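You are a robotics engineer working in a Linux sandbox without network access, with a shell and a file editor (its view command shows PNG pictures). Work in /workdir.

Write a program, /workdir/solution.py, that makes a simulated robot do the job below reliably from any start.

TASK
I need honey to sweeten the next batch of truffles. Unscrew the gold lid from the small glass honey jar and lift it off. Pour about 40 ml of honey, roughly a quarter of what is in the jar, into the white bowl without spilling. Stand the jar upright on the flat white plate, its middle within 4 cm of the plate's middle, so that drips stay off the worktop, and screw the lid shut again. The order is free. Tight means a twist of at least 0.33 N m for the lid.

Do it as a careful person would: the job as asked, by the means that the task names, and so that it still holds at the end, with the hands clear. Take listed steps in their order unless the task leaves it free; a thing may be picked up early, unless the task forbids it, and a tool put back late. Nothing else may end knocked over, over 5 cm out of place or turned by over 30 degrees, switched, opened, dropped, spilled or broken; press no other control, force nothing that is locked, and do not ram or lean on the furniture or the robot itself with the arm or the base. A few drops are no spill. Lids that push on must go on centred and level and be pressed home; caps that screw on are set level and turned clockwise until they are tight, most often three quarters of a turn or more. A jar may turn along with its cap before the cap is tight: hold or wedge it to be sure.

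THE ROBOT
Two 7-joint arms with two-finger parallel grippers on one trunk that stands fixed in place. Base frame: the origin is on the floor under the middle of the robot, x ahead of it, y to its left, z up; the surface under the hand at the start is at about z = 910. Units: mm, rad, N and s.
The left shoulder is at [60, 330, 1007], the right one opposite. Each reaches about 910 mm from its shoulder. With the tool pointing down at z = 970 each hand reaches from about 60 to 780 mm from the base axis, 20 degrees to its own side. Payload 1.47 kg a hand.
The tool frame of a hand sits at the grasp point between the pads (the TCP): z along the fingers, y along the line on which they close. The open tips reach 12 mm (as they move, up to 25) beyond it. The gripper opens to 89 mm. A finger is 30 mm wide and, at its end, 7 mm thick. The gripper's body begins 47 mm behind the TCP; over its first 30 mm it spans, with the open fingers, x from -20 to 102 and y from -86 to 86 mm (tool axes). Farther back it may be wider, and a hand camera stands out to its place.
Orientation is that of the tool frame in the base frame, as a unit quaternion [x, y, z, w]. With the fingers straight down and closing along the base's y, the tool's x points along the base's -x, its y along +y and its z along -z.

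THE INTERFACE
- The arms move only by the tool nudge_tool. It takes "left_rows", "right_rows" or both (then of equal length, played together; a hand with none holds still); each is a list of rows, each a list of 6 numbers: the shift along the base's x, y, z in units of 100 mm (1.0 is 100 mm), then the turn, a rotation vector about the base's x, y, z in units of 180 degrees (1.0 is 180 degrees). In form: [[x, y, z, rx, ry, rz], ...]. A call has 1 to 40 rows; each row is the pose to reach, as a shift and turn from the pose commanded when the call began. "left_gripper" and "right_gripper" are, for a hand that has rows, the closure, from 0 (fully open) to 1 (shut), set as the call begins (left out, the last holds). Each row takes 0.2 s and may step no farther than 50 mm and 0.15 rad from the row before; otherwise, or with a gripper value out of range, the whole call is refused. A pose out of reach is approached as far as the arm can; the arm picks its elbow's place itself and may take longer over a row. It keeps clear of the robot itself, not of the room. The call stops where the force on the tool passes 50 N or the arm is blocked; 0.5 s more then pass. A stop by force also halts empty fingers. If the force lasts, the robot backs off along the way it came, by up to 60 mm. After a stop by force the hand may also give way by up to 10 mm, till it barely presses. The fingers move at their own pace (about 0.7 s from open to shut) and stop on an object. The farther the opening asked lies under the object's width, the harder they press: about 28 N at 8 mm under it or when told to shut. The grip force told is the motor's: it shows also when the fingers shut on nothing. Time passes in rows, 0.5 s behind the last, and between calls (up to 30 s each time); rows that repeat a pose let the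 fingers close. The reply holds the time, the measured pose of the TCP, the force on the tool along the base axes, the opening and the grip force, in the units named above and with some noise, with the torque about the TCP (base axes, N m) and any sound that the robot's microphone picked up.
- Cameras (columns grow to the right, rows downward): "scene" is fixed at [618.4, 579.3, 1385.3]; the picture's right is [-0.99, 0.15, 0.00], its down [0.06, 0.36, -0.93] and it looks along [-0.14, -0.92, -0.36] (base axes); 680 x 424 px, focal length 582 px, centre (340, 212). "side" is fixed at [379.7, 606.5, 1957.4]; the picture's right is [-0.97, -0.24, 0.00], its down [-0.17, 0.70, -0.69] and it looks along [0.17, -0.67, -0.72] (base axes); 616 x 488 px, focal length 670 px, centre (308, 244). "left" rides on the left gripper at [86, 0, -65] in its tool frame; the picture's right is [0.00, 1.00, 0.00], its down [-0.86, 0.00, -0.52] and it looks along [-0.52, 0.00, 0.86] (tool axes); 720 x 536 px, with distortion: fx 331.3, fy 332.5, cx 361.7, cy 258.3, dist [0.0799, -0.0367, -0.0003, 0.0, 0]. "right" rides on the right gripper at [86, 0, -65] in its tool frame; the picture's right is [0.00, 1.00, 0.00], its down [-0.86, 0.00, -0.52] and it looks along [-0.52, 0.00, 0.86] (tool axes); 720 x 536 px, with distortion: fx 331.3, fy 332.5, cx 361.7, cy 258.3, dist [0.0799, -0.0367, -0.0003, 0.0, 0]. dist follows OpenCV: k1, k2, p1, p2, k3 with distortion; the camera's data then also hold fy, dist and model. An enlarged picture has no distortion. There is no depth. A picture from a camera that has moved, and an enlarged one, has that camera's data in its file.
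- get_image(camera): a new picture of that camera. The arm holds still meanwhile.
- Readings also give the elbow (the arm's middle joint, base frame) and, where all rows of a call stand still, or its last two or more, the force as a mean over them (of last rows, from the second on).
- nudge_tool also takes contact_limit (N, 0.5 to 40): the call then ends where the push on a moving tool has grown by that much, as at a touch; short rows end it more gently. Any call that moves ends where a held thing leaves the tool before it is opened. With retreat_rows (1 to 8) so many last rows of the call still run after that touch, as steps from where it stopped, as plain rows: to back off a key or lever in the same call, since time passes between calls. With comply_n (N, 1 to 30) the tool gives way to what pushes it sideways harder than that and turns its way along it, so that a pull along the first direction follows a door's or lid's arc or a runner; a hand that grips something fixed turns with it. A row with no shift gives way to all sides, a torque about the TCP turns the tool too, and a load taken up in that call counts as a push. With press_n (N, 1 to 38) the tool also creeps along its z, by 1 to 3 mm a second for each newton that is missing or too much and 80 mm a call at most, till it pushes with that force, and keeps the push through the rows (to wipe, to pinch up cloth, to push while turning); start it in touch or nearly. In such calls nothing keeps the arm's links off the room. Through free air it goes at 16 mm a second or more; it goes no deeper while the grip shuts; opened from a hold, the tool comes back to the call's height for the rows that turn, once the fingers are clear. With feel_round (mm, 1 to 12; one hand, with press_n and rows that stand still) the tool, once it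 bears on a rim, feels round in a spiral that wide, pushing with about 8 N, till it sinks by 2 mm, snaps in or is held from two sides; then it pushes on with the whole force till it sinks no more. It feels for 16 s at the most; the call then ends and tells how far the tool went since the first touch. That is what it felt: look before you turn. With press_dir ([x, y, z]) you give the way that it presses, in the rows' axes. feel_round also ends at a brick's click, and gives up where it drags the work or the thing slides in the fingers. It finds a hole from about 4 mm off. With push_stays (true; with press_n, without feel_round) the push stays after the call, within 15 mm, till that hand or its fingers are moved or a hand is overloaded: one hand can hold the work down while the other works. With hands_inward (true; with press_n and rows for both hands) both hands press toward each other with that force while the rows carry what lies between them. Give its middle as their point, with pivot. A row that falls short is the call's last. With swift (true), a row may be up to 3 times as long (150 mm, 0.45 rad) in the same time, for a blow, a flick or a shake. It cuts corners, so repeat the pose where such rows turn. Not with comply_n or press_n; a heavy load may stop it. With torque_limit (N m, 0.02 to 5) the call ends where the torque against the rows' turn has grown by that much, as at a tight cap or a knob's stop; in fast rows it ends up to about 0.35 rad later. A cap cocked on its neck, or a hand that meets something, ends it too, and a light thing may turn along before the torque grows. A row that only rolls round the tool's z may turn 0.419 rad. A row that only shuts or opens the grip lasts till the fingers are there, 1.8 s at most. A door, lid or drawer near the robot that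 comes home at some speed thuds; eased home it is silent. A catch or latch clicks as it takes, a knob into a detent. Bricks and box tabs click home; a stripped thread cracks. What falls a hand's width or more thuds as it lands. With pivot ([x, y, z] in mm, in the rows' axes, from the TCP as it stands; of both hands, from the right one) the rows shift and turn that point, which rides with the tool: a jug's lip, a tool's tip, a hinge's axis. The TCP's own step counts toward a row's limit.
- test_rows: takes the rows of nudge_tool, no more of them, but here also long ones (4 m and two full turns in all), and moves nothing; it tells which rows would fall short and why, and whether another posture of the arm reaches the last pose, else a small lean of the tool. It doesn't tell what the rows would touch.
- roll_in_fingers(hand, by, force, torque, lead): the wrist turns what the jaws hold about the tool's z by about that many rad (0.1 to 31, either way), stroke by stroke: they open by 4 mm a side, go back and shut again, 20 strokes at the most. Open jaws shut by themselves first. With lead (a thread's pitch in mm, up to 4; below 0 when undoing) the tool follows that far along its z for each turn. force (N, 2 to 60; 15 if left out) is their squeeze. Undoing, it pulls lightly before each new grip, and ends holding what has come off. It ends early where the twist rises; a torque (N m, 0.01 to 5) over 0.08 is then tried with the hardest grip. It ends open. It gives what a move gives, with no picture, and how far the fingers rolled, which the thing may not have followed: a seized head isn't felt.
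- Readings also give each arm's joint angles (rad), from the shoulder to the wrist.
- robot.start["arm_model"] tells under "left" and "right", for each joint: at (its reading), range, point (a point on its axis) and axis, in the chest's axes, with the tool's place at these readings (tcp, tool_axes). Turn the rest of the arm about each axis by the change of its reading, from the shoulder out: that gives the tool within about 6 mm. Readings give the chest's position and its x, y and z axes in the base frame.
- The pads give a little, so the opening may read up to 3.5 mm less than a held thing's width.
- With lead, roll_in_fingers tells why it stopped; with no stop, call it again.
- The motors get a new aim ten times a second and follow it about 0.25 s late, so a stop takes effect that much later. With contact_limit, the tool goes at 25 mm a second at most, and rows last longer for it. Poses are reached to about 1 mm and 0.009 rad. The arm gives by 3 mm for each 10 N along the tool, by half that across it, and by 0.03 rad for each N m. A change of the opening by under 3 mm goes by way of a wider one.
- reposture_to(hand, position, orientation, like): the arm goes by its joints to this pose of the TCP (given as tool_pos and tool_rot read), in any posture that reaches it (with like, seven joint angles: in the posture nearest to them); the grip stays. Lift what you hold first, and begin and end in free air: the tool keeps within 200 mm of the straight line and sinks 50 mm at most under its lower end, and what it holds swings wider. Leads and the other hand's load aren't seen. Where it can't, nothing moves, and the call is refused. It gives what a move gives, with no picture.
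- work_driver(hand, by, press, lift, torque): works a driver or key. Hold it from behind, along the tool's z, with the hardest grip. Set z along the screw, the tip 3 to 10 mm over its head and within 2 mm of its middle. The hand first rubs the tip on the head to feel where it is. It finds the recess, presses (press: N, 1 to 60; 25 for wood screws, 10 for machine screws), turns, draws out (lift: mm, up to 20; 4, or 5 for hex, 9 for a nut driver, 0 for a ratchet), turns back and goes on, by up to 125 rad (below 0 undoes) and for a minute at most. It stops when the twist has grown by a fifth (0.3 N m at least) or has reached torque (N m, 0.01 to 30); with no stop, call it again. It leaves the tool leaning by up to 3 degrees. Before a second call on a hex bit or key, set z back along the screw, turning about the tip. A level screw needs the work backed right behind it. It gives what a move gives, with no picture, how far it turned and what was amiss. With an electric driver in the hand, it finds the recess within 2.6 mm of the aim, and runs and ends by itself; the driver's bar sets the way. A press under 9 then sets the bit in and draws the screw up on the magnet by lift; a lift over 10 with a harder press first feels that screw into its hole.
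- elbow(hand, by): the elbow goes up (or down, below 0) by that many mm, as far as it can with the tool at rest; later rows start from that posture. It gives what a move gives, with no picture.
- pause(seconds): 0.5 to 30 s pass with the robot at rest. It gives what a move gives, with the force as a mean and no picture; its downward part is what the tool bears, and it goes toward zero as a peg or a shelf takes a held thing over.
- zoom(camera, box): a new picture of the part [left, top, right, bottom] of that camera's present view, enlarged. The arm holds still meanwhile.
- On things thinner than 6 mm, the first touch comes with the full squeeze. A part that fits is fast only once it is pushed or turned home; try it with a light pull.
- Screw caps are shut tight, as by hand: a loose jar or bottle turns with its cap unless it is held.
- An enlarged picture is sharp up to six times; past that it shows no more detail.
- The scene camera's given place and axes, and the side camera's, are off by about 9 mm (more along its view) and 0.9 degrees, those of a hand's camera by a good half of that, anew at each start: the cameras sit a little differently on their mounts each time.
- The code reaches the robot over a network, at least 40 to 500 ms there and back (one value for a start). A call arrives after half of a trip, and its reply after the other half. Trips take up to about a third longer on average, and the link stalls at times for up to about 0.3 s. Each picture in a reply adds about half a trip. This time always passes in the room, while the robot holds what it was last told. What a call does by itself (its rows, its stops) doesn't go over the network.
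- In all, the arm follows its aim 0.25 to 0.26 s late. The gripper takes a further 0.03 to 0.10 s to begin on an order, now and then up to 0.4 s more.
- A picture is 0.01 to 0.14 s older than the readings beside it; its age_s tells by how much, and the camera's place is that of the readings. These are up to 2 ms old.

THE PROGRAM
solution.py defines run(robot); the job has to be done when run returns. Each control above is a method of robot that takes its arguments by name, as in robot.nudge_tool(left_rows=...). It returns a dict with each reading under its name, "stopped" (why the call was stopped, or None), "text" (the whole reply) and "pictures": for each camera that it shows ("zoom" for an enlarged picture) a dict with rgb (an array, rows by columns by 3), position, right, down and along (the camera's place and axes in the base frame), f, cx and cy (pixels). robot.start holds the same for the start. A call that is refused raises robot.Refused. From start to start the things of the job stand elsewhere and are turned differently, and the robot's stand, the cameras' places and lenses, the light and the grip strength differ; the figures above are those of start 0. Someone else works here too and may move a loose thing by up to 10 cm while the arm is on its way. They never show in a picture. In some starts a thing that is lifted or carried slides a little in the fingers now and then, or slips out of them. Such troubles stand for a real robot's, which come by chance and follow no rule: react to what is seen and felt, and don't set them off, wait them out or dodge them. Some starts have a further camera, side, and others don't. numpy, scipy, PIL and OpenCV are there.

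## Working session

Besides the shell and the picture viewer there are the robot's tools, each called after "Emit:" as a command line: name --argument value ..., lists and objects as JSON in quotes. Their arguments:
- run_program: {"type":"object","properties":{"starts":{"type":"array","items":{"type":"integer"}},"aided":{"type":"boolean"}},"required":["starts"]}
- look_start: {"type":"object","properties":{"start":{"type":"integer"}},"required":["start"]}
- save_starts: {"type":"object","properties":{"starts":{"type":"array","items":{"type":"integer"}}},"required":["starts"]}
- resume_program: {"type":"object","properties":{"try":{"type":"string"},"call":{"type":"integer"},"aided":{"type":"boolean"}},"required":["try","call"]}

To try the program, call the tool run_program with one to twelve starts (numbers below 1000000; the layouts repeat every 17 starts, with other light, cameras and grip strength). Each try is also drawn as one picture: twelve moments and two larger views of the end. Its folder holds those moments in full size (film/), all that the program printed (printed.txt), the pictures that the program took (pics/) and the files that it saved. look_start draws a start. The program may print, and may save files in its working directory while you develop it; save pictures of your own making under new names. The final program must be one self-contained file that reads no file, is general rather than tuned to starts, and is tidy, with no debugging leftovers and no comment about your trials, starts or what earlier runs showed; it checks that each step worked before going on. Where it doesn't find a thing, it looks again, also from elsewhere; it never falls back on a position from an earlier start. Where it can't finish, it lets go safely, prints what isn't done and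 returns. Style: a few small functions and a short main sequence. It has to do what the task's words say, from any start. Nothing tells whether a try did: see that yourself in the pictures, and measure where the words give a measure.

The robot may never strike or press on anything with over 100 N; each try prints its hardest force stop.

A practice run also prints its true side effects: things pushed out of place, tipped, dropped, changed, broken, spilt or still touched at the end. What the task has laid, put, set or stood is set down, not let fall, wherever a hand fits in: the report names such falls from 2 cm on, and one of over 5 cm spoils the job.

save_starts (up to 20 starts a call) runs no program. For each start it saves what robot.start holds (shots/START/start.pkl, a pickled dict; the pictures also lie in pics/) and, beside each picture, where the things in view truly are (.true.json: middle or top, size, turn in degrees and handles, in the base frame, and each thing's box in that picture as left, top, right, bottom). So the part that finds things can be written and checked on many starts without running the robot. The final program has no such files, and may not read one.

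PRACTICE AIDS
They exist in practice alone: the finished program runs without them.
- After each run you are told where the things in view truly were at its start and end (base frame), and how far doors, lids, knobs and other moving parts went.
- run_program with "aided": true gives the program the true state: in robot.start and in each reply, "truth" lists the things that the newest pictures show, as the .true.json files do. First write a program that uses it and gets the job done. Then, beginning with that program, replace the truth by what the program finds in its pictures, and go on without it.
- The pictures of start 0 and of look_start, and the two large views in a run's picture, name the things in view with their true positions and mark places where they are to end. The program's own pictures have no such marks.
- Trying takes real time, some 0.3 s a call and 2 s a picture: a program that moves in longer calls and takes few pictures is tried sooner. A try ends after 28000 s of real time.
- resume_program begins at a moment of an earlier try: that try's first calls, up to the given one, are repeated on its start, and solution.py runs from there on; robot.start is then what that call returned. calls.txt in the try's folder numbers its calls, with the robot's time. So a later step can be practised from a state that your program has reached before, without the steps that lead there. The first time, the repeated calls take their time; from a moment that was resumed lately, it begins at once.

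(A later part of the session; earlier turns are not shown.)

View /workdir/dev/m.png

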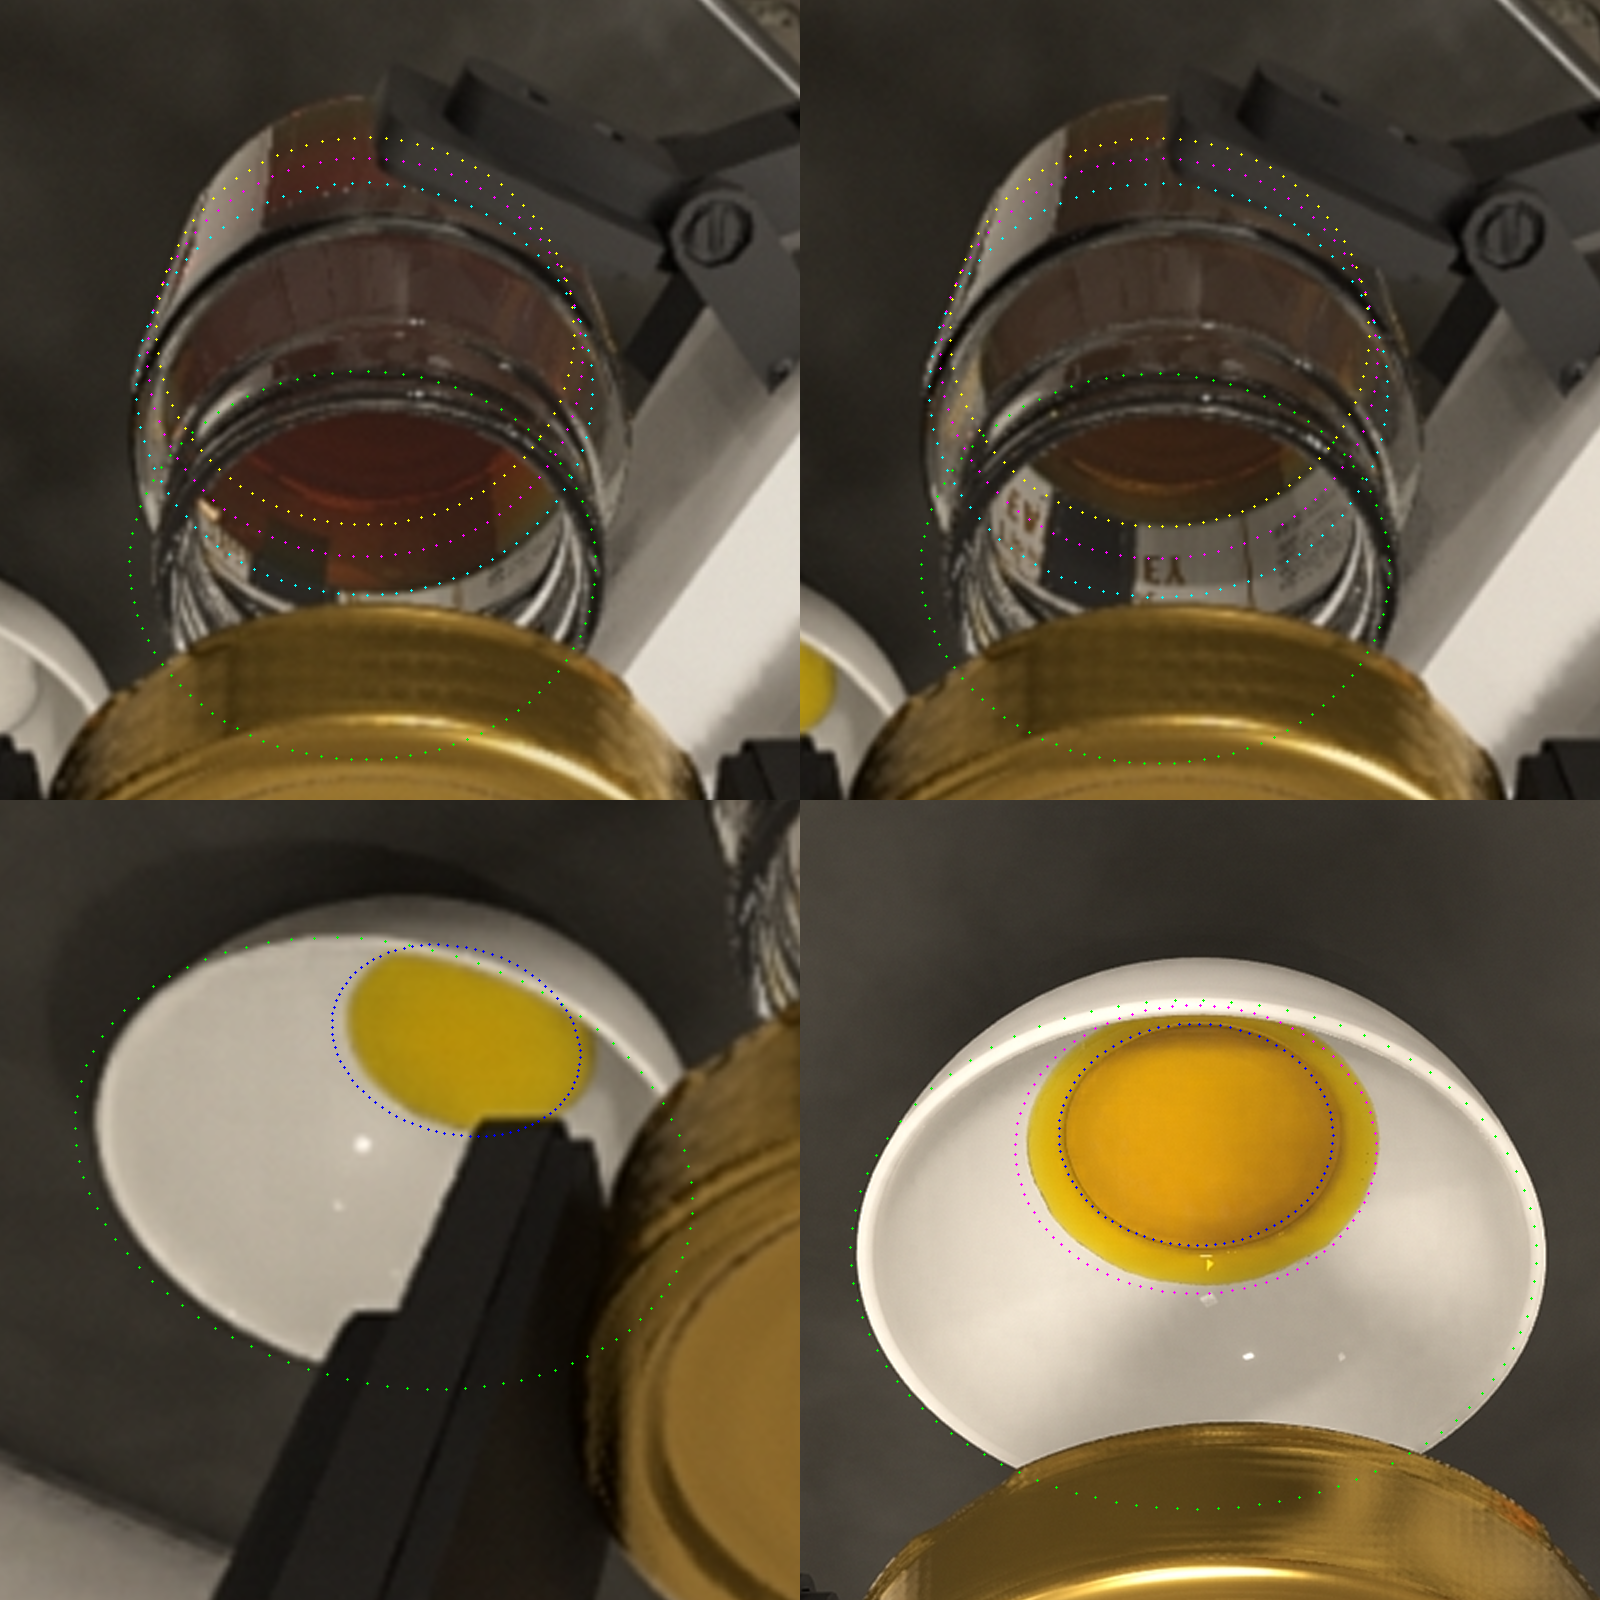

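```bash
cd /workdir; ls; ls dev runs; cat dev/lib.py; cat dev/kin.py; cat dev/ov.py
```

```text
dev
pics
runs
shots
solution.py
start0
dev:
e1.py
e2.py
e3.py
e4.py
e5.py
e6.py
e7.py
kin.py
lib.py
m.png
m1.png
m2.png
mont.py
ov.py

runs:
002_start0
003_start0
004_start0
005_start0
006_start0
007_start0
008_start0
009_start0
010_start0
011_start0
012_start0
import numpy as np, cv2, pickle
from scipy.spatial.transform import Rotation as Rot
np.set_printoptions(precision=2,suppress=True,linewidth=200)
DOWN=np.diag([-1.,1,-1])
def rz(a): return Rot.from_rotvec([0,0,a]).as_matrix()
def side(az,tilt=0):
    z=np.array([np.cos(az)*np.cos(tilt),np.sin(az)*np.cos(tilt),-np.sin(tilt)])
    y=np.array([-np.sin(az),np.cos(az),0])
    x=np.cross(y,z)
    if x[2]>0: x,y=-x,-y
    return np.c_[x,y,z]
class B:
    def __init__(s,robot): s.r=robot; s.s=robot.start; s.n=0
    def call(s,name,show=True,**k):
        o=getattr(s.r,name)(**k)
        if 'left_tool_pos' in o: s.s=o
        if show: print('>>',name,{a:b for a,b in k.items() if 'rows' not in a},'\n',o['text'])
        return o
    def pose(s,h): return np.array(s.s[h+'_tool_pos']),Rot.from_quat(s.s[h+'_tool_rot']).as_matrix()
    def move(s,h,p=None,R=None,step=30,turn=0.12,grip=None,show=False,hold=0,**k):
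        p0,R0=s.pose(h)
        d=np.zeros(3) if p is None else np.array(p,float)-p0
        w=np.zeros(3) if R is None else Rot.from_matrix(R@R0.T).as_rotvec()
        n=int(max(1,np.ceil(np.linalg.norm(d)/step),np.ceil(np.linalg.norm(w)/turn)))
        if grip is not None:k[h+'_gripper']=grip
        i=0
        while i<n:
            m=min(40-hold,n-i)
            rows=[list(np.r_[d*j/n/100,w*j/n/np.pi]) for j in range(1,m+1)]
            rows+=[rows[-1]]*hold
            o=s.call('nudge_tool',show=show,**{h+'_rows':rows},**k); i+=m
            if o['stopped']: print('STOPPED',o['stopped']);break
        return o
    def brief(s,tag=''):
        o=s.s
        print(tag,'t',o['t'],*[f"\n   {h} p{o[h+'_tool_pos']} F{o[h+'_ft_force']} T{o[h+'_ft_torque']} w{o[h+'_width']} g{o[h+'_grasp_force']} q{o[h+'_joint angles']}" for h in('left','right')])
    def pic(s,cam,name,box=None):
        o=s.r.get_image(camera=cam) if box is None else s.r.zoom(camera=cam,box=box)
        p=o['pictures']['zoom' if box is not None else cam]
        cv2.imwrite(name+'.png',p['rgb'][...,::-1]); pickle.dump(o,open(name+'.pkl','wb'))
        return o
def truth(o,name):
    for t in o['truth']:
        if t['name']==name and 'centre' in t: return np.array(t['centre'])
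def proj(c,X):
    d=np.array(X)-c['position'];z=d@c['along']
    return np.array([c['cx']+c['f']*(d@c['right'])/z,c['cy']+c['f']*(d@c['down'])/z])
def boxat(c,X,r):
    u=proj(c,X);k=c['f']*r/np.linalg.norm(np.array(X)-c['position'])
    H,W=c['rgb'].shape[:2]
    return [int(max(0,u[0]-k)),int(max(0,u[1]-k)),int(min(W,u[0]+k)),int(min(H,u[1]+k))]
import numpy as np, pickle
from scipy.spatial.transform import Rotation as Rot
from scipy.optimize import least_squares
S=pickle.load(open('/workdir/shots/0/start.pkl','rb'))
class Arm:
    def __init__(s,hand,st=S):
        m=st['arm_model'][hand]; s.q0=np.array(m['at']); s.lim=np.array(m['range'])
        s.pt=np.array(m['point'])+st['chest position']; s.ax=np.array(m['axis']); s.ax/=np.linalg.norm(s.ax,axis=1)[:,None]
        s.tcp=np.array(m['tcp'])+st['chest position']; s.R=Rot.from_matrix(np.array(m['tool_axes']).T).as_matrix()
    def fk(s,q,full=False):
        R=np.eye(3);t=np.zeros(3);P=[];A=[]
        for i in range(7):
            P.append(R@s.pt[i]+t);A.append(R@s.ax[i])
            r=Rot.from_rotvec(s.ax[i]*(q[i]-s.q0[i])).as_matrix()
            t=t+R@(s.pt[i]-r@s.pt[i]);R=R@r
        if full: return R@s.tcp+t,R@s.R,np.array(P),np.array(A)
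        return R@s.tcp+t,R@s.R
    def ik(s,p,R,seed,w=0.02,it=80):
        q=np.array(seed,float)
        for k in range(it):
            pp,RR,P,A=s.fk(q,True)
            e=np.r_[(p-pp)/300,Rot.from_matrix(R@RR.T).as_rotvec()]
            if np.abs(e).max()<2e-4: break
            J=np.vstack([np.cross(A,pp-P).T/300,A.T])
            d=J.T@np.linalg.solve(J@J.T+1e-3*np.eye(6),e)
            d*=min(1,0.3/np.abs(d).max())
            q=np.clip(q+d,s.lim[:,0]+.02,s.lim[:,1]-.02)
        return q,np.abs(e).max()
def side(az,tilt=0,up=False):
    z=np.array([np.cos(az)*np.cos(tilt),np.sin(az)*np.cos(tilt),-np.sin(tilt)])
    y=np.array([-np.sin(az),np.cos(az),0])*(-1 if up else 1)
    return np.c_[np.cross(y,z),y,z]
if __name__=='__main__':
    np.set_printoptions(precision=2,suppress=True,linewidth=200)
    L=Arm('left');rng=np.random.default_rng(0)
    print(side(0))
    for p in ([450,-50,1110],[480,-100,1110]):
      for az in (-30,-45,-60,-75,-90):
        sols=[]
        for k in range(30):
            seed=np.r_[rng.uniform(0,1.2),rng.uniform(-.5,.8),rng.uniform(-.5,.5),rng.uniform(.5,1.5),rng.uniform(-3,3),rng.uniform(-1.5,2),rng.uniform(-3,3)]
            q,e=L.ik(np.array(p,float),side(np.radians(az)),seed)
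            if e<1e-3: sols.append(q)
        print(p,az,len(sols))
        for q in sols[:5]:
            _,_,P,_=L.fk(q,True);print('   ',q,P[3].round(),P[4].round())
import numpy as np,cv2,pickle,sys
def project(c,X):
    d=np.asarray(X,float)-c['position']; z=d@c['along']; x=d@c['right']/z; y=d@c['down']/z
    if 'dist' in c:
        k=c['dist'];r2=x*x+y*y;s=1+k[0]*r2+k[1]*r2*r2; x,y=x*s,y*s
    return np.stack([c['cx']+c['f']*x,c['cy']+c.get('fy',c['f'])*y],-1)
def circle(c,img,ctr,r,col,k=1,off=(0,0),R=np.eye(3)):
    a=np.linspace(0,2*np.pi,90)
    P=project(c,ctr+(R@np.c_[r*np.cos(a),r*np.sin(a),0*a].T).T)
    for p in P: cv2.circle(img,tuple(np.round((p+off)*k).astype(int)),1,col,-1)
```

```bash
cd /workdir; for i in 1 2 3 4 5 6 7; do echo "=== e$i"; cat dev/e$i.py; done
```

```text
=== e1
def run(robot):
    b=B(robot); st=robot.start
    print(st['truth'])
    lid=truth(st,'lid'); sc=st['pictures']['scene']
    b.pic('scene','jar',boxat(sc,lid-[0,0,45],70))
    b.move('left',[330,230,1250])
    b.move('right',lid+[0,0,110]);b.brief('above')
    b.pic('right','above')
    b.call('pause',seconds=5); b.call('pause',seconds=5)
    b.move('right',lid+[0,0,9],step=15);b.brief('down')
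    b.move('right',grip=1,show=True)
    b.pic('scene','grip',boxat(sc,lid,120))
    b.move('right',lid+[0,0,40],step=10,hold=4,show=True)
    W=np.array([470,-70,1175.])
    b.move('right',W);b.brief('work')
    b.call('pause',seconds=5); b.call('pause',seconds=5)
    R=side(np.radians(-75)); P=W-[0,0,61]
    o=b.call('reposture_to',hand='left',position=list(P-R[:,2]*90),orientation=list(Rot.from_matrix(R).as_quat()),like=[.7,-.1,-.1,2.3,2.1,1.0,.7])
    b.pic('left','leftview')
    b.pic('scene','pre',boxat(sc,P,220))
    b.move('left',P,R,step=15);b.brief('in')
    b.move('left',grip=1,hold=4,show=True)
    b.pic('left','leftheld'); b.pic('right','rightheld')
    b.pic('scene','both',boxat(sc,P,220))
    b.call('roll_in_fingers',hand='right',by=-7,force=28,torque=2,lead=-3)
    b.pic('scene','undone',boxat(sc,P+[0,0,40],100))
=== e2
def weigh(b,h,n=1,sec=30):
    return np.mean([b.call('pause',show=False,seconds=sec)[h+'_mean force'] for _ in range(n)],axis=0)
def run(robot):
    b=B(robot); st=robot.start
    b.call('pause',show=False,seconds=0.5)
    pr,Rr=b.pose('right'); pl,Rl=b.pose('left')
    b.move('right',pr+[0,0,45],step=10)
    b.pic('right','mouth')
    b.move('right',pr+[-40,-220,90])
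    w0=weigh(b,'left',2); print('w0',w0,'lid',b.s['right_mean force'])
    bowl=np.array([729,-58,978.])
    R0=side(np.radians(-60))
    lipT=np.array([-54,25,0.])
    def pose(th):
        R=R0@rz(th)
        return R
    # which way does the mouth go
    sg=1 if (R0@rz(0.5)@[-1,0,0])[0]>0 else -1
    dirv=R0@rz(sg*np.pi/2)@[-1,0,0]; print(sg,dirv)
    lipT=np.array([-54,0,0])+25*(R0.T@dirv)
    def go(deg,**k):
        R=R0@rz(sg*np.radians(deg)); p=bowl-R@lipT; p[2]=np.interp(deg,[0,30,60],[1114,1105,1080])
        return b.move('left',p,R,**k)
    go(0,step=20); b.brief('at bowl')
    go(30,turn=.05); go(55,turn=.05)
    print(55,weigh(b,'left'))
    for d in (60,65,69,72,75,78):
        go(d,turn=.02)
        print(d,[round(weigh(b,'left',1,10)[2],2) for _ in range(4)], [l for l in b.s['text'].split('\n') if 'sound' in l or 'hear' in l])
        if d in(69,78):
            b.pic('scene',f'pour{d}',[100,150,400,420]); b.pic('left',f'lpour{d}')
    go(50,turn=.05); go(0,turn=.08)
    w1=weigh(b,'left',2); print('w1',w1,(w1-w0)[2]/9.81/1.42*1000)
    b.move('left',pl,Rl,step=20); b.move('left',pl,Rl)
    b.move('right',pr+[0,0,45]); b.move('right',pr+[0,0,45]); b.pic('right','mouth2')
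    b.move('right',pr+[0,0,3],step=10);b.brief('over')
    b.move('right',pr+[0,0,-12],step=2,contact_limit=4,show=True)
    b.call('roll_in_fingers',hand='right',by=10,force=28,torque=0.6,lead=3)
=== e3
import time
def f(b,tag,sec=2):
    o=b.call('pause',show=False,seconds=sec)
    print(tag,o['t'],'L',o['left_mean force'],o['left_ft_torque'],o['left_tool_pos'],'R',o['right_mean force'],o['right_ft_torque'],o['right_tool_pos'],o['right_width'])
def run(robot):
    b=B(robot); st=robot.start
    f(b,'both')
    b.move('right',grip=0.1); f(b,'right open')
    pl,Rl=b.pose('left'); pr,Rr=b.pose('right')
    b.move('left',pl-[0,0,10]); f(b,'left lowered')
    b.move('left',pl); f(b,'left back')
    b.move('right',R=rz(-1.5)@Rr,turn=.3); f(b,'turned')
    b.move('right',grip=1); f(b,'right shut')
    for i in range(3):
        p,R=b.pose('right')
        o=b.move('right',R=rz(.3)@R,turn=.05,show=False); b.brief('turn')
    f(b,'after')
=== e4
def f(b,tag,sec=2):
    o=b.call('pause',show=False,seconds=sec)
    print(tag,o['t'],'L',o['left_mean force'],o['left_tool_pos'],o['left_width'],'R',o['right_mean force'],o['right_ft_torque'],o['right_tool_pos'],o['right_width'])
    return o
def run(robot):
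    b=B(robot); st=robot.start
    lid=truth(st,'lid'); sc=st['pictures']['scene']; sd=st['pictures']['side']
    b.move('left',lid+[0,0,80],step=45)
    b.move('left',lid+[0,0,10],step=15);b.brief('down')
    b.move('left',grip=1)
    W=np.array([490,-20,1175.])
    b.move('left',lid+[0,0,60],step=15)
    b.move('left',W); f(b,'left carries')
    R=side(np.radians(70)); P=W-[0,0,61]
    o=b.call('reposture_to',show=False,hand='right',position=list(P-R[:,2]*90),orientation=list(Rot.from_matrix(R).as_quat()),like=[.7,-.1,-.1,2.3,2.1,1.0,.7])
    b.pic('right','level0')
    b.move('right',P,R,step=15);b.brief('in')
    b.move('right',grip=1)
    b.move('left',grip=0.15); o=f(b,'right carries')
    pl,Rl=b.pose('left')
    b.move('left',grip=1)
    b.call('roll_in_fingers',hand='left',by=-9,force=28,torque=2,lead=-3)
    pl,Rl=b.pose('left')
    b.move('left',pl+[0,0,45],step=15)
    b.move('left',[400,200,1250],step=45)
    o=f(b,'open jar',10)
    if o['right_mean force'][2]>-2: return
    bowl=np.array([729,-58,978.])
    R0=side(np.radians(50))
    sg=1 if (R0@rz(0.5)@[-1,0,0])[0]>0 else -1
    dirv=R0@rz(sg*np.pi/2)@[-1,0,0]; print(sg,dirv)
    lipT=np.array([-54,0,0])+25*(R0.T@dirv)
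    def go(deg,**k):
        R=R0@rz(sg*np.radians(deg)); p=bowl-R@lipT; p[2]=np.interp(deg,[0,30,60],[1114,1105,1080])
        return b.move('right',p,R,**k)
    go(0,step=25); b.brief('at bowl')
    go(30,turn=.1); go(55,turn=.07); f(b,55,10)
    for d in (62,68,74,80,86):
        go(d,turn=.04)
        f(b,d,5);f(b,d,5)
        b.pic('side',f'side{d}',boxat(sd,bowl+[0,0,20],120)); b.pic('right',f'rpour{d}')
    go(50,turn=.08); go(0,turn=.12)
    b.pic('scene','after',boxat(sc,bowl+[0,0,50],170))
    b.move('right',P-[0,150,0],R)
    f(b,'end',20)
    b.move('left',[640,0,1170],rz(-.55)@Rot.from_rotvec([0,-.25,0]).as_matrix()@DOWN)
    b.pic('left','puddle')
=== e5
def f(b,tag,sec=2):
    o=b.call('pause',show=False,seconds=sec)
    print(tag,o['t'],'L',o['left_mean force'],o['left_tool_pos'],o['left_width'],'R',o['right_mean force'],o['right_ft_torque'],o['right_tool_pos'],o['right_width'])
    return o
def run(robot):
    b=B(robot); st=robot.start
    P,R=b.pose('right')
    bowl=np.array([729,-58,978.])
    sc=b.pic('scene','sc')['pictures']['scene']; sd=b.pic('side','sd')['pictures']['side']
    R0=side(np.radians(50))
    sg=1 if (R0@rz(0.5)@[-1,0,0])[0]>0 else -1
    dirv=R0@rz(sg*np.pi/2)@[-1,0,0]; print(sg,dirv)
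    lipT=np.array([-54,0,0])+25*(R0.T@dirv)
    def go(deg,**k):
        R=R0@rz(sg*np.radians(deg)); p=bowl-R@lipT; p[2]=np.interp(deg,[0,30,60],[1114,1105,1080])
        return b.move('right',p,R,**k)
    go(0,step=25); b.brief('at bowl')
    b.pic('scene','before',boxat(sc,bowl+[-20,0,120],90))
    go(30,turn=.1); go(55,turn=.07); f(b,55,2)
    for d in (62,70,78):
        go(d,turn=.04)
        for k in range(2):
            f(b,d,4)
            b.pic('side',f'side{d}_{k}',boxat(sd,bowl+[0,0,-20],100)); b.pic('scene',f'scene{d}_{k}',boxat(sc,bowl+[0,0,50],130))
        b.pic('right',f'rpour{d}')
    go(50,turn=.08); go(0,turn=.12)
    b.pic('scene','after',boxat(sc,bowl+[-20,0,120],90))
    b.move('right',P-[0,150,0],R)
    b.pic('right','rafter')
    Rl=b.pose('left')[1]
    b.move('left',[640,0,1170],rz(-.55)@Rot.from_rotvec([0,-.25,0]).as_matrix()@DOWN)
    o=b.pic('left','puddle'); b.pic('left','puddlez',boxat(o['pictures']['left'],bowl-[0,0,30],110))
    b.move('left',[491,-21,1235],Rl)
    b.move('right',P,R); b.move('right',P,R)
    b.move('left',[491,-21,1190],Rl,step=15);b.move('left',[491,-21,1184],Rl);b.brief('over')
    for i in range(3):
        o=b.call('roll_in_fingers',hand='left',by=8,force=28,torque=0.6,lead=3)
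        print(o['stopped'],o.keys())
        b.pic('scene',f'capped{i}',boxat(sc,P+[0,0,40],70))
        if 'stopped' in o['text']: break
    b.move('left',grip=1); b.move('right',grip=0); b.move('right',P-R[:,2]*90)
    b.pic('right','level1')
    f(b,'left carries',10)
    p,_=b.pose('left')
    b.move('left',[p[0],p[1],1030]); b.move('left',[p[0],p[1],1000],step=4,contact_limit=6); b.brief('down')
    b.move('left',grip=0); b.move('left',grip=1); b.move('left',[p[0],p[1],1040])
    f(b,'weigh',30)
=== e6
def tilt(b,h): 
    R=b.pose(h)[1]; return np.degrees(np.arccos(-R[2,0]))
def run(robot):
    b=B(robot); st=robot.start
    b.call('pause',show=False,seconds=.5)
    bowl=np.array(TARGET+[978.])
    R0=side(np.radians(55))
    sg=1
    dirv=R0@rz(sg*np.pi/2)@[-1,0,0]
    lipT=np.array([-54,0,0])+25*(R0.T@dirv)
    def go(deg,**k):
        R=R0@rz(sg*np.radians(deg)); p=bowl-R@lipT; p[2]=np.interp(deg,[0,30,60],[1114,1105,1080])
        return b.move('right',p,R,**k)
    go(0,step=25); go(55,turn=.1); print(b.s['t'],tilt(b,'right'))
    go(DEG,turn=.05); print(b.s['t'],tilt(b,'right'))
    b.call('pause',show=False,seconds=HOLD); print(b.s['t'],tilt(b,'right'),b.s['right_tool_rot'])
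    b.pic('right','base')
    go(45,turn=.1); print(b.s['t']); b.call('pause',show=False,seconds=1.5); b.pic('right','base45'); go(0,turn=.12)
=== e7
def tilt(b,h): 
    R=b.pose(h)[1]; return np.degrees(np.arccos(-R[2,0]))
def run(robot):
    b=B(robot); st=robot.start
    b.move('left',[400,200,1250],step=45)
    b.call('pause',show=False,seconds=.5)
    bowl=np.array(TARGET+[978.])
    R0=side(np.radians(55))
    sg=1
    dirv=R0@rz(sg*np.pi/2)@[-1,0,0]
    lipT=np.array([-54,0,0])+25*(R0.T@dirv)
    def go(deg,**k):
        R=R0@rz(sg*np.radians(deg)); p=bowl-R@lipT; p[2]=np.interp(deg,[0,30,60],[1114,1105,1080])
        return b.move('right',p,R,**k)
    go(0,step=25); go(55,turn=.1); print(b.s['t'],tilt(b,'right'))
    go(DEG,turn=.05); print(b.s['t'],tilt(b,'right'))
    for i,h in enumerate(HOLD):
        b.call('pause',show=False,seconds=h); print(b.s['t'],tilt(b,'right'),b.s['right_tool_rot'])
        b.pic('right',f'base{i}'); b.pic('scene',f'lip{i}',[190,150,330,340])
    go(45,turn=.1); print(b.s['t']); b.call('pause',show=False,seconds=1.5); b.pic('right','base45'); go(0,turn=.12)
```

```bash
cd /workdir; cat dev/mont.py; ls runs/003_start0 runs/006_start0 runs/012_start0; python3 dev/mont.py dev/m.png 2 720 shots/0/pics/000_scene.png shots/0/pics/000_side.png shots/0/pics/000_left.png shots/0/pics/000_right.png; cat shots/0/pics/000_right.true.json | head -c 3000
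```

```text
import sys,cv2,numpy as np
def mont(files,out,cols,w=None):
    ims=[cv2.imread(f) for f in files]
    w=w or ims[0].shape[1]
    h=max(int(i.shape[0]*w/i.shape[1]) for i in ims)
    T=[]
    for f,i in zip(files,ims):
        r=cv2.resize(i,(w,int(i.shape[0]*w/i.shape[1])),interpolation=cv2.INTER_AREA)
        t=np.zeros((h,w,3),np.uint8);t[:r.shape[0]]=r
        cv2.putText(t,f[-34:],(3,14),0,0.45,(0,255,0),1)
        T.append(t)
    while len(T)%cols:T.append(np.zeros((h,w,3),np.uint8))
    cv2.imwrite(out,np.vstack([np.hstack(T[i:i+cols]) for i in range(0,len(T),cols)]))
if __name__=='__main__':
    mont(sys.argv[4:],sys.argv[1],int(sys.argv[2]),int(sys.argv[3]))
runs/003_start0:
calls.txt
film.png
lpour69.pkl
lpour69.png
lpour78.pkl
lpour78.png
mouth.pkl
mouth.png
mouth2.pkl
mouth2.png
pour69.pkl
pour69.png
pour78.pkl
pour78.png
printed.txt
solution.py

runs/006_start0:
after.pkl
after.png
before.pkl
before.png
calls.txt
capped0.pkl
capped0.png
film
film.png
level1.pkl
level1.png
pics
printed.txt
puddle.pkl
puddle.png
puddlez.pkl
puddlez.png
rafter.pkl
rafter.png
rpour62.pkl
rpour62.png
rpour70.pkl
rpour70.png
rpour78.pkl
rpour78.png
sc.pkl
sc.png
scene62_0.pkl
scene62_0.png
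scene62_1.pkl
scene62_1.png
scene70_0.pkl
scene70_0.png
scene70_1.pkl
scene70_1.png
scene78_0.pkl
scene78_0.png
scene78_1.pkl
scene78_1.png
sd.pkl
sd.png
side62_0.pkl
side62_0.png
side62_1.pkl
side62_1.png
side70_0.pkl
side70_0.png
side70_1.pkl
side70_1.png
side78_0.pkl
side78_0.png
side78_1.pkl
side78_1.png
solution.py

runs/012_start0:
base0.pkl
base0.png
base1.pkl
base1.png
base2.pkl
base2.png
base3.pkl
base3.png
base45.pkl
base45.png
calls.txt
film
film.png
lip0.pkl
lip0.png
lip1.pkl
lip1.png
lip2.pkl
lip2.png
lip3.pkl
lip3.png
pics
printed.txt
solution.py
{"time_s": 0.0, "things": [{"name": "honey jar", "centre": [549.0, -85.0, 958.0], "size": [70.0, 70.0, 96.0], "yaw": 98.0, "tilt": 0, "foot_top_z": [910.0, 1006.0], "box": [502, 252, 579, 319]}, {"name": "cereal bowl", "centre": [729.0, -58.0, 944.0], "size": [150.0, 148.0, 68.0], "yaw": -101.0, "tilt": 0, "foot_top_z": [910.0, 978.0], "box": [481, 348, 588, 422]}, {"name": "side plate", "top": [621.0, -382.0, 916.0], "size": [117.0, 117.0], "yaw": 32.0}, {"name": "lid", "centre": [549.0, -85.0, 1002.0], "size": [60.0, 59.0, 14.0], "yaw": 98.0, "tilt": 0, "foot_top_z": [995.0, 1009.0], "box": [531, 291, 590, 336]}, {"name": "food processor dial", "centre": [148.0, -529.0, 981.0], "handles": [[148.0, -521.0, 981.0]], "moves": "turns", "axis": [0.0, -1.0, -0.07], "pivot": [148.0, -536.0, 980.0], "now": 0.0, "shut_open": [0.0, 60.0]}, {"name": "side plate", "centre": [621.0, -382.0, 920.0], "size": [200.0, 197.0, 20.0], "yaw": 32.0, "tilt": 0, "foot_top_z": [910.0, 930.0], "box": [253, 261, 387, 364]}]}
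```

View /workdir/dev/m.png

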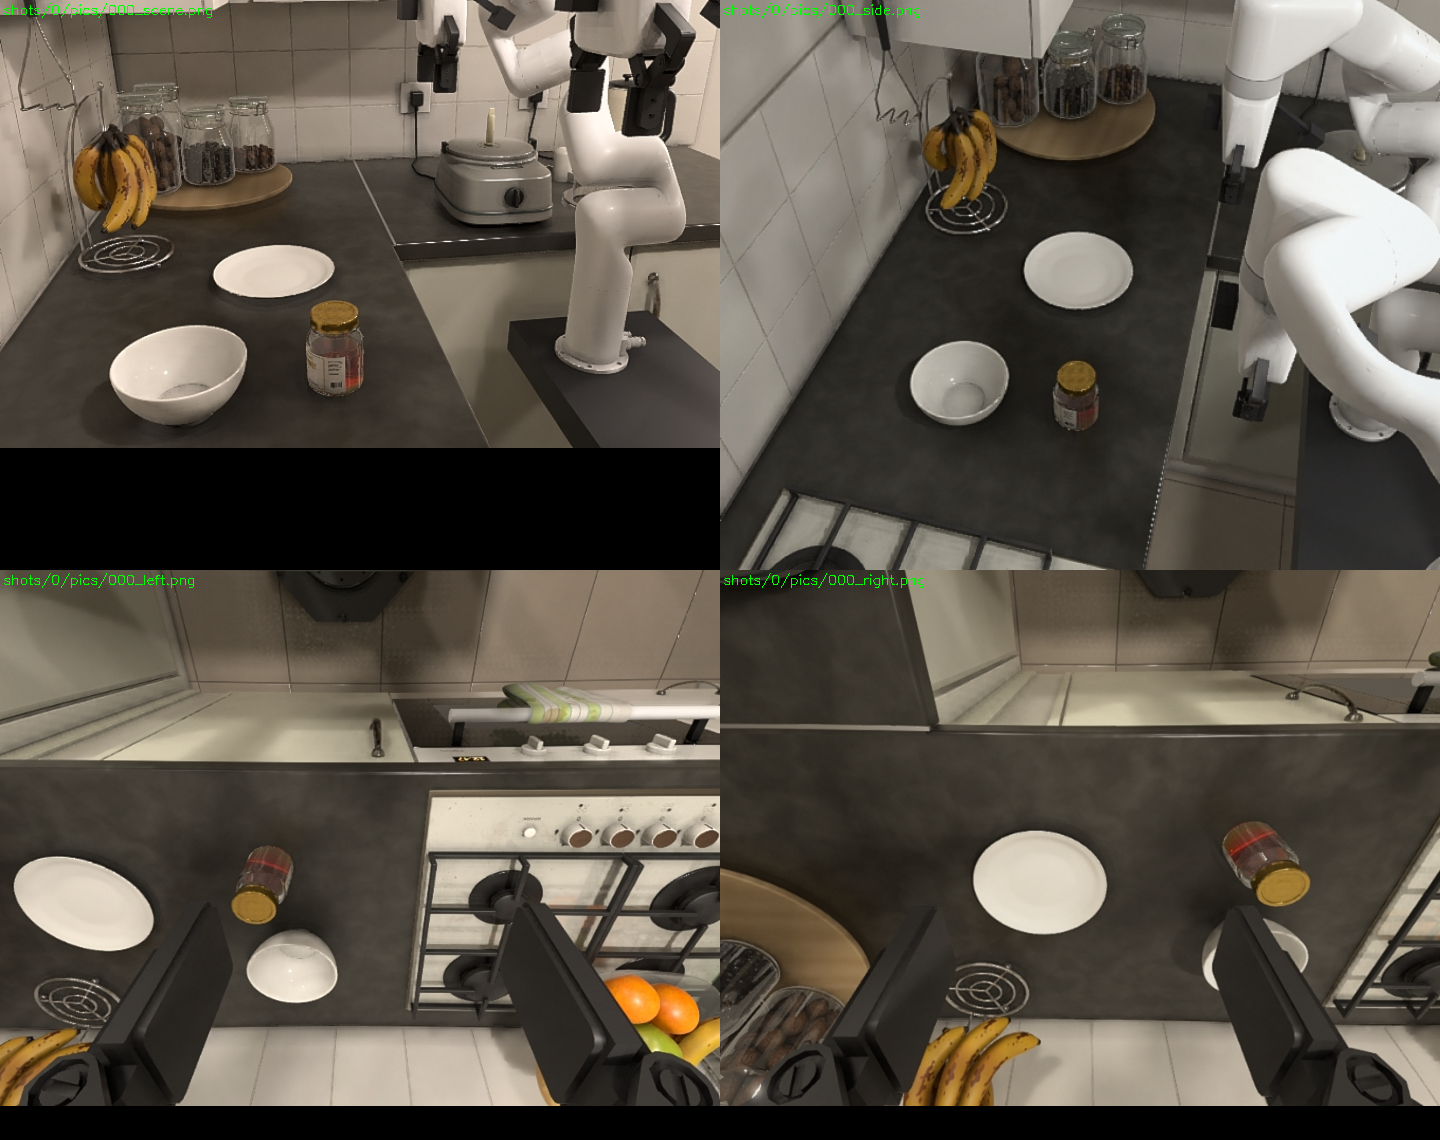

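```bash
cd /workdir; python3 dev/mont.py dev/m.png 3 600 runs/003_start0/mouth.png runs/003_start0/mouth2.png runs/003_start0/lpour69.png runs/003_start0/lpour78.png runs/006_start0/rpour70.png runs/006_start0/rpour78.png runs/006_start0/rafter.png runs/006_start0/puddle.png runs/006_start0/puddlez.png; cat runs/003_start0/printed.txt | cut -c1-250 | head -80
```

```text
w0 [0.01 0.01 0.02] lid [-0.01, -0.07, -0.02]
-1 [0.87 0.5  0.  ]
at bowl t 147.6 
   left p[706.0, -69.1, 1114.8] F[0.0, 0.6, 0.1] T[-0.01, -0.03, 0.0] w68.7 g27.8 q[0.52, 0.463, -0.12, 1.574, 2.15, 0.787, 0.892] 
   right p[428.1, -290.9, 1276.2] F[0.2, -0.8, 0.3] T[0.0, 0.03, -0.02] w58.4 g27.0 q[2.208, -0.792, -0.826, 1.141, -0.878, 2.388, -2.997]
55 [-0.04  0.   -0.02]
60 [np.float64(-0.03), np.float64(0.04), np.float64(-0.03), np.float64(0.1)] []
65 [np.float64(0.02), np.float64(0.05), np.float64(0.0), np.float64(0.04)] []
69 [np.float64(-0.03), np.float64(0.07), np.float64(0.19), np.float64(-0.04)] []
72 [np.float64(0.0), np.float64(0.0), np.float64(-0.04), np.float64(0.06)] []
75 [np.float64(-0.04), np.float64(-0.02), np.float64(0.0), np.float64(0.01)] []
78 [np.float64(-0.02), np.float64(-0.04), np.float64(-0.04), np.float64(0.02)] []
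w1 [-0.01  0.01 -0.03] -3.230391523452642
over t 527.1 
   left p[470.4, -69.4, 1113.0] F[0.3, 0.2, -0.2] T[0.01, 0.01, 0.02] w68.7 g27.3 q[0.576, -0.11, -0.042, 2.304, 2.105, 0.955, 0.768] 
   right p[469.5, -71.6, 1188.0] F[-0.3, 0.8, 0.0] T[-0.01, -0.04, 0.02] w58.4 g27.6 q[2.737, -0.789, -1.232, 1.19, -0.871, 2.068, -2.723]
>> nudge_tool {'contact_limit': 4} 
 t: 528.6
left_tool_pos: [470.4, -69.1, 1110.8]
left_tool_rot: [0.43, 0.561, -0.432, 0.56]
left_ft_force: [0.0, -0.5, 0.7]
left_ft_torque: [-0.04, -0.01, -0.01]
left_width: 68.7
left_grasp_force: 27.9
left_joint angles: [0.574, -0.106, -0.042, 2.306, 2.107, 0.956, 0.77]
left_elbow: [79.0, 322.3, 1304.5]
right_tool_pos: [469.8, -72.0, 1185.0]
right_tool_rot: [-0.339, 0.941, -0.001, 0.003]
right_ft_force: [0.0, -0.4, 1.2]
right_ft_torque: [0.01, -0.04, 0.01]
right_width: 58.4
right_grasp_force: 27.2
right_joint angles: [2.723, -0.792, -1.229, 1.208, -0.869, 2.059, -2.719]
right_elbow: [259.7, -364.3, 1224.0]
right joints allow a turn about the tool's z of: [6.109, -0.349]
chest position: [-0.2, -0.0, 1007.0]
chest axes: [[1.0, 0.0, 0.0], [0.0, 1.0, 0.0], [0.0, 0.0, 1.0]]
stopped in row 4 (right hand): the force on the tool changed by as much as was asked; the commanded pose now lies on the row's line, as far along as the tool got
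STOPPED stopped in row 4 (right hand): the force on the tool changed by as much as was asked; the commanded pose now lies on the row's line, as far along as the tool got
>> roll_in_fingers {'hand': 'right', 'by': 10, 'force': 28, 'torque': 0.6, 'lead': 3} 
 t: 558.8
left_tool_pos: [470.3, -69.2, 1109.8]
left_tool_rot: [0.43, 0.561, -0.432, 0.56]
left_ft_force: [-0.3, 0.4, -0.3]
left_mean force: [-0.12, -0.12, -0.08]
left_ft_torque: [-0.03, 0.0, 0.0]
left_width: 68.7
left_grasp_force: 27.5
left_joint angles: [0.574, -0.106, -0.042, 2.307, 2.107, 0.956, 0.768]
left_elbow: [79.0, 322.3, 1304.5]
right_tool_pos: [469.4, -70.9, 1180.7]
right_tool_rot: [0.998, 0.06, 0.004, 0.002]
right_ft_force: [0.6, -0.1, -0.5]
right_mean force: [0.21, 0.2, -0.05]
right_ft_torque: [0.02, -0.02, -0.01]
right_width: 72.8
right_grasp_force: 0.0
right_joint angles: [2.609, -0.38, -1.663, 1.279, -0.4, 1.805, 0.719]
right_elbow: [186.9, -342.0, 1274.3]
chest position: [-0.2, -0.0, 1007.0]
chest axes: [[1.0, 0.0, 0.0], [0.0, 1.0, 0.0], [0.0, 0.0, 1.0]]
fingers rolled: 10.001
strokes: 4
```

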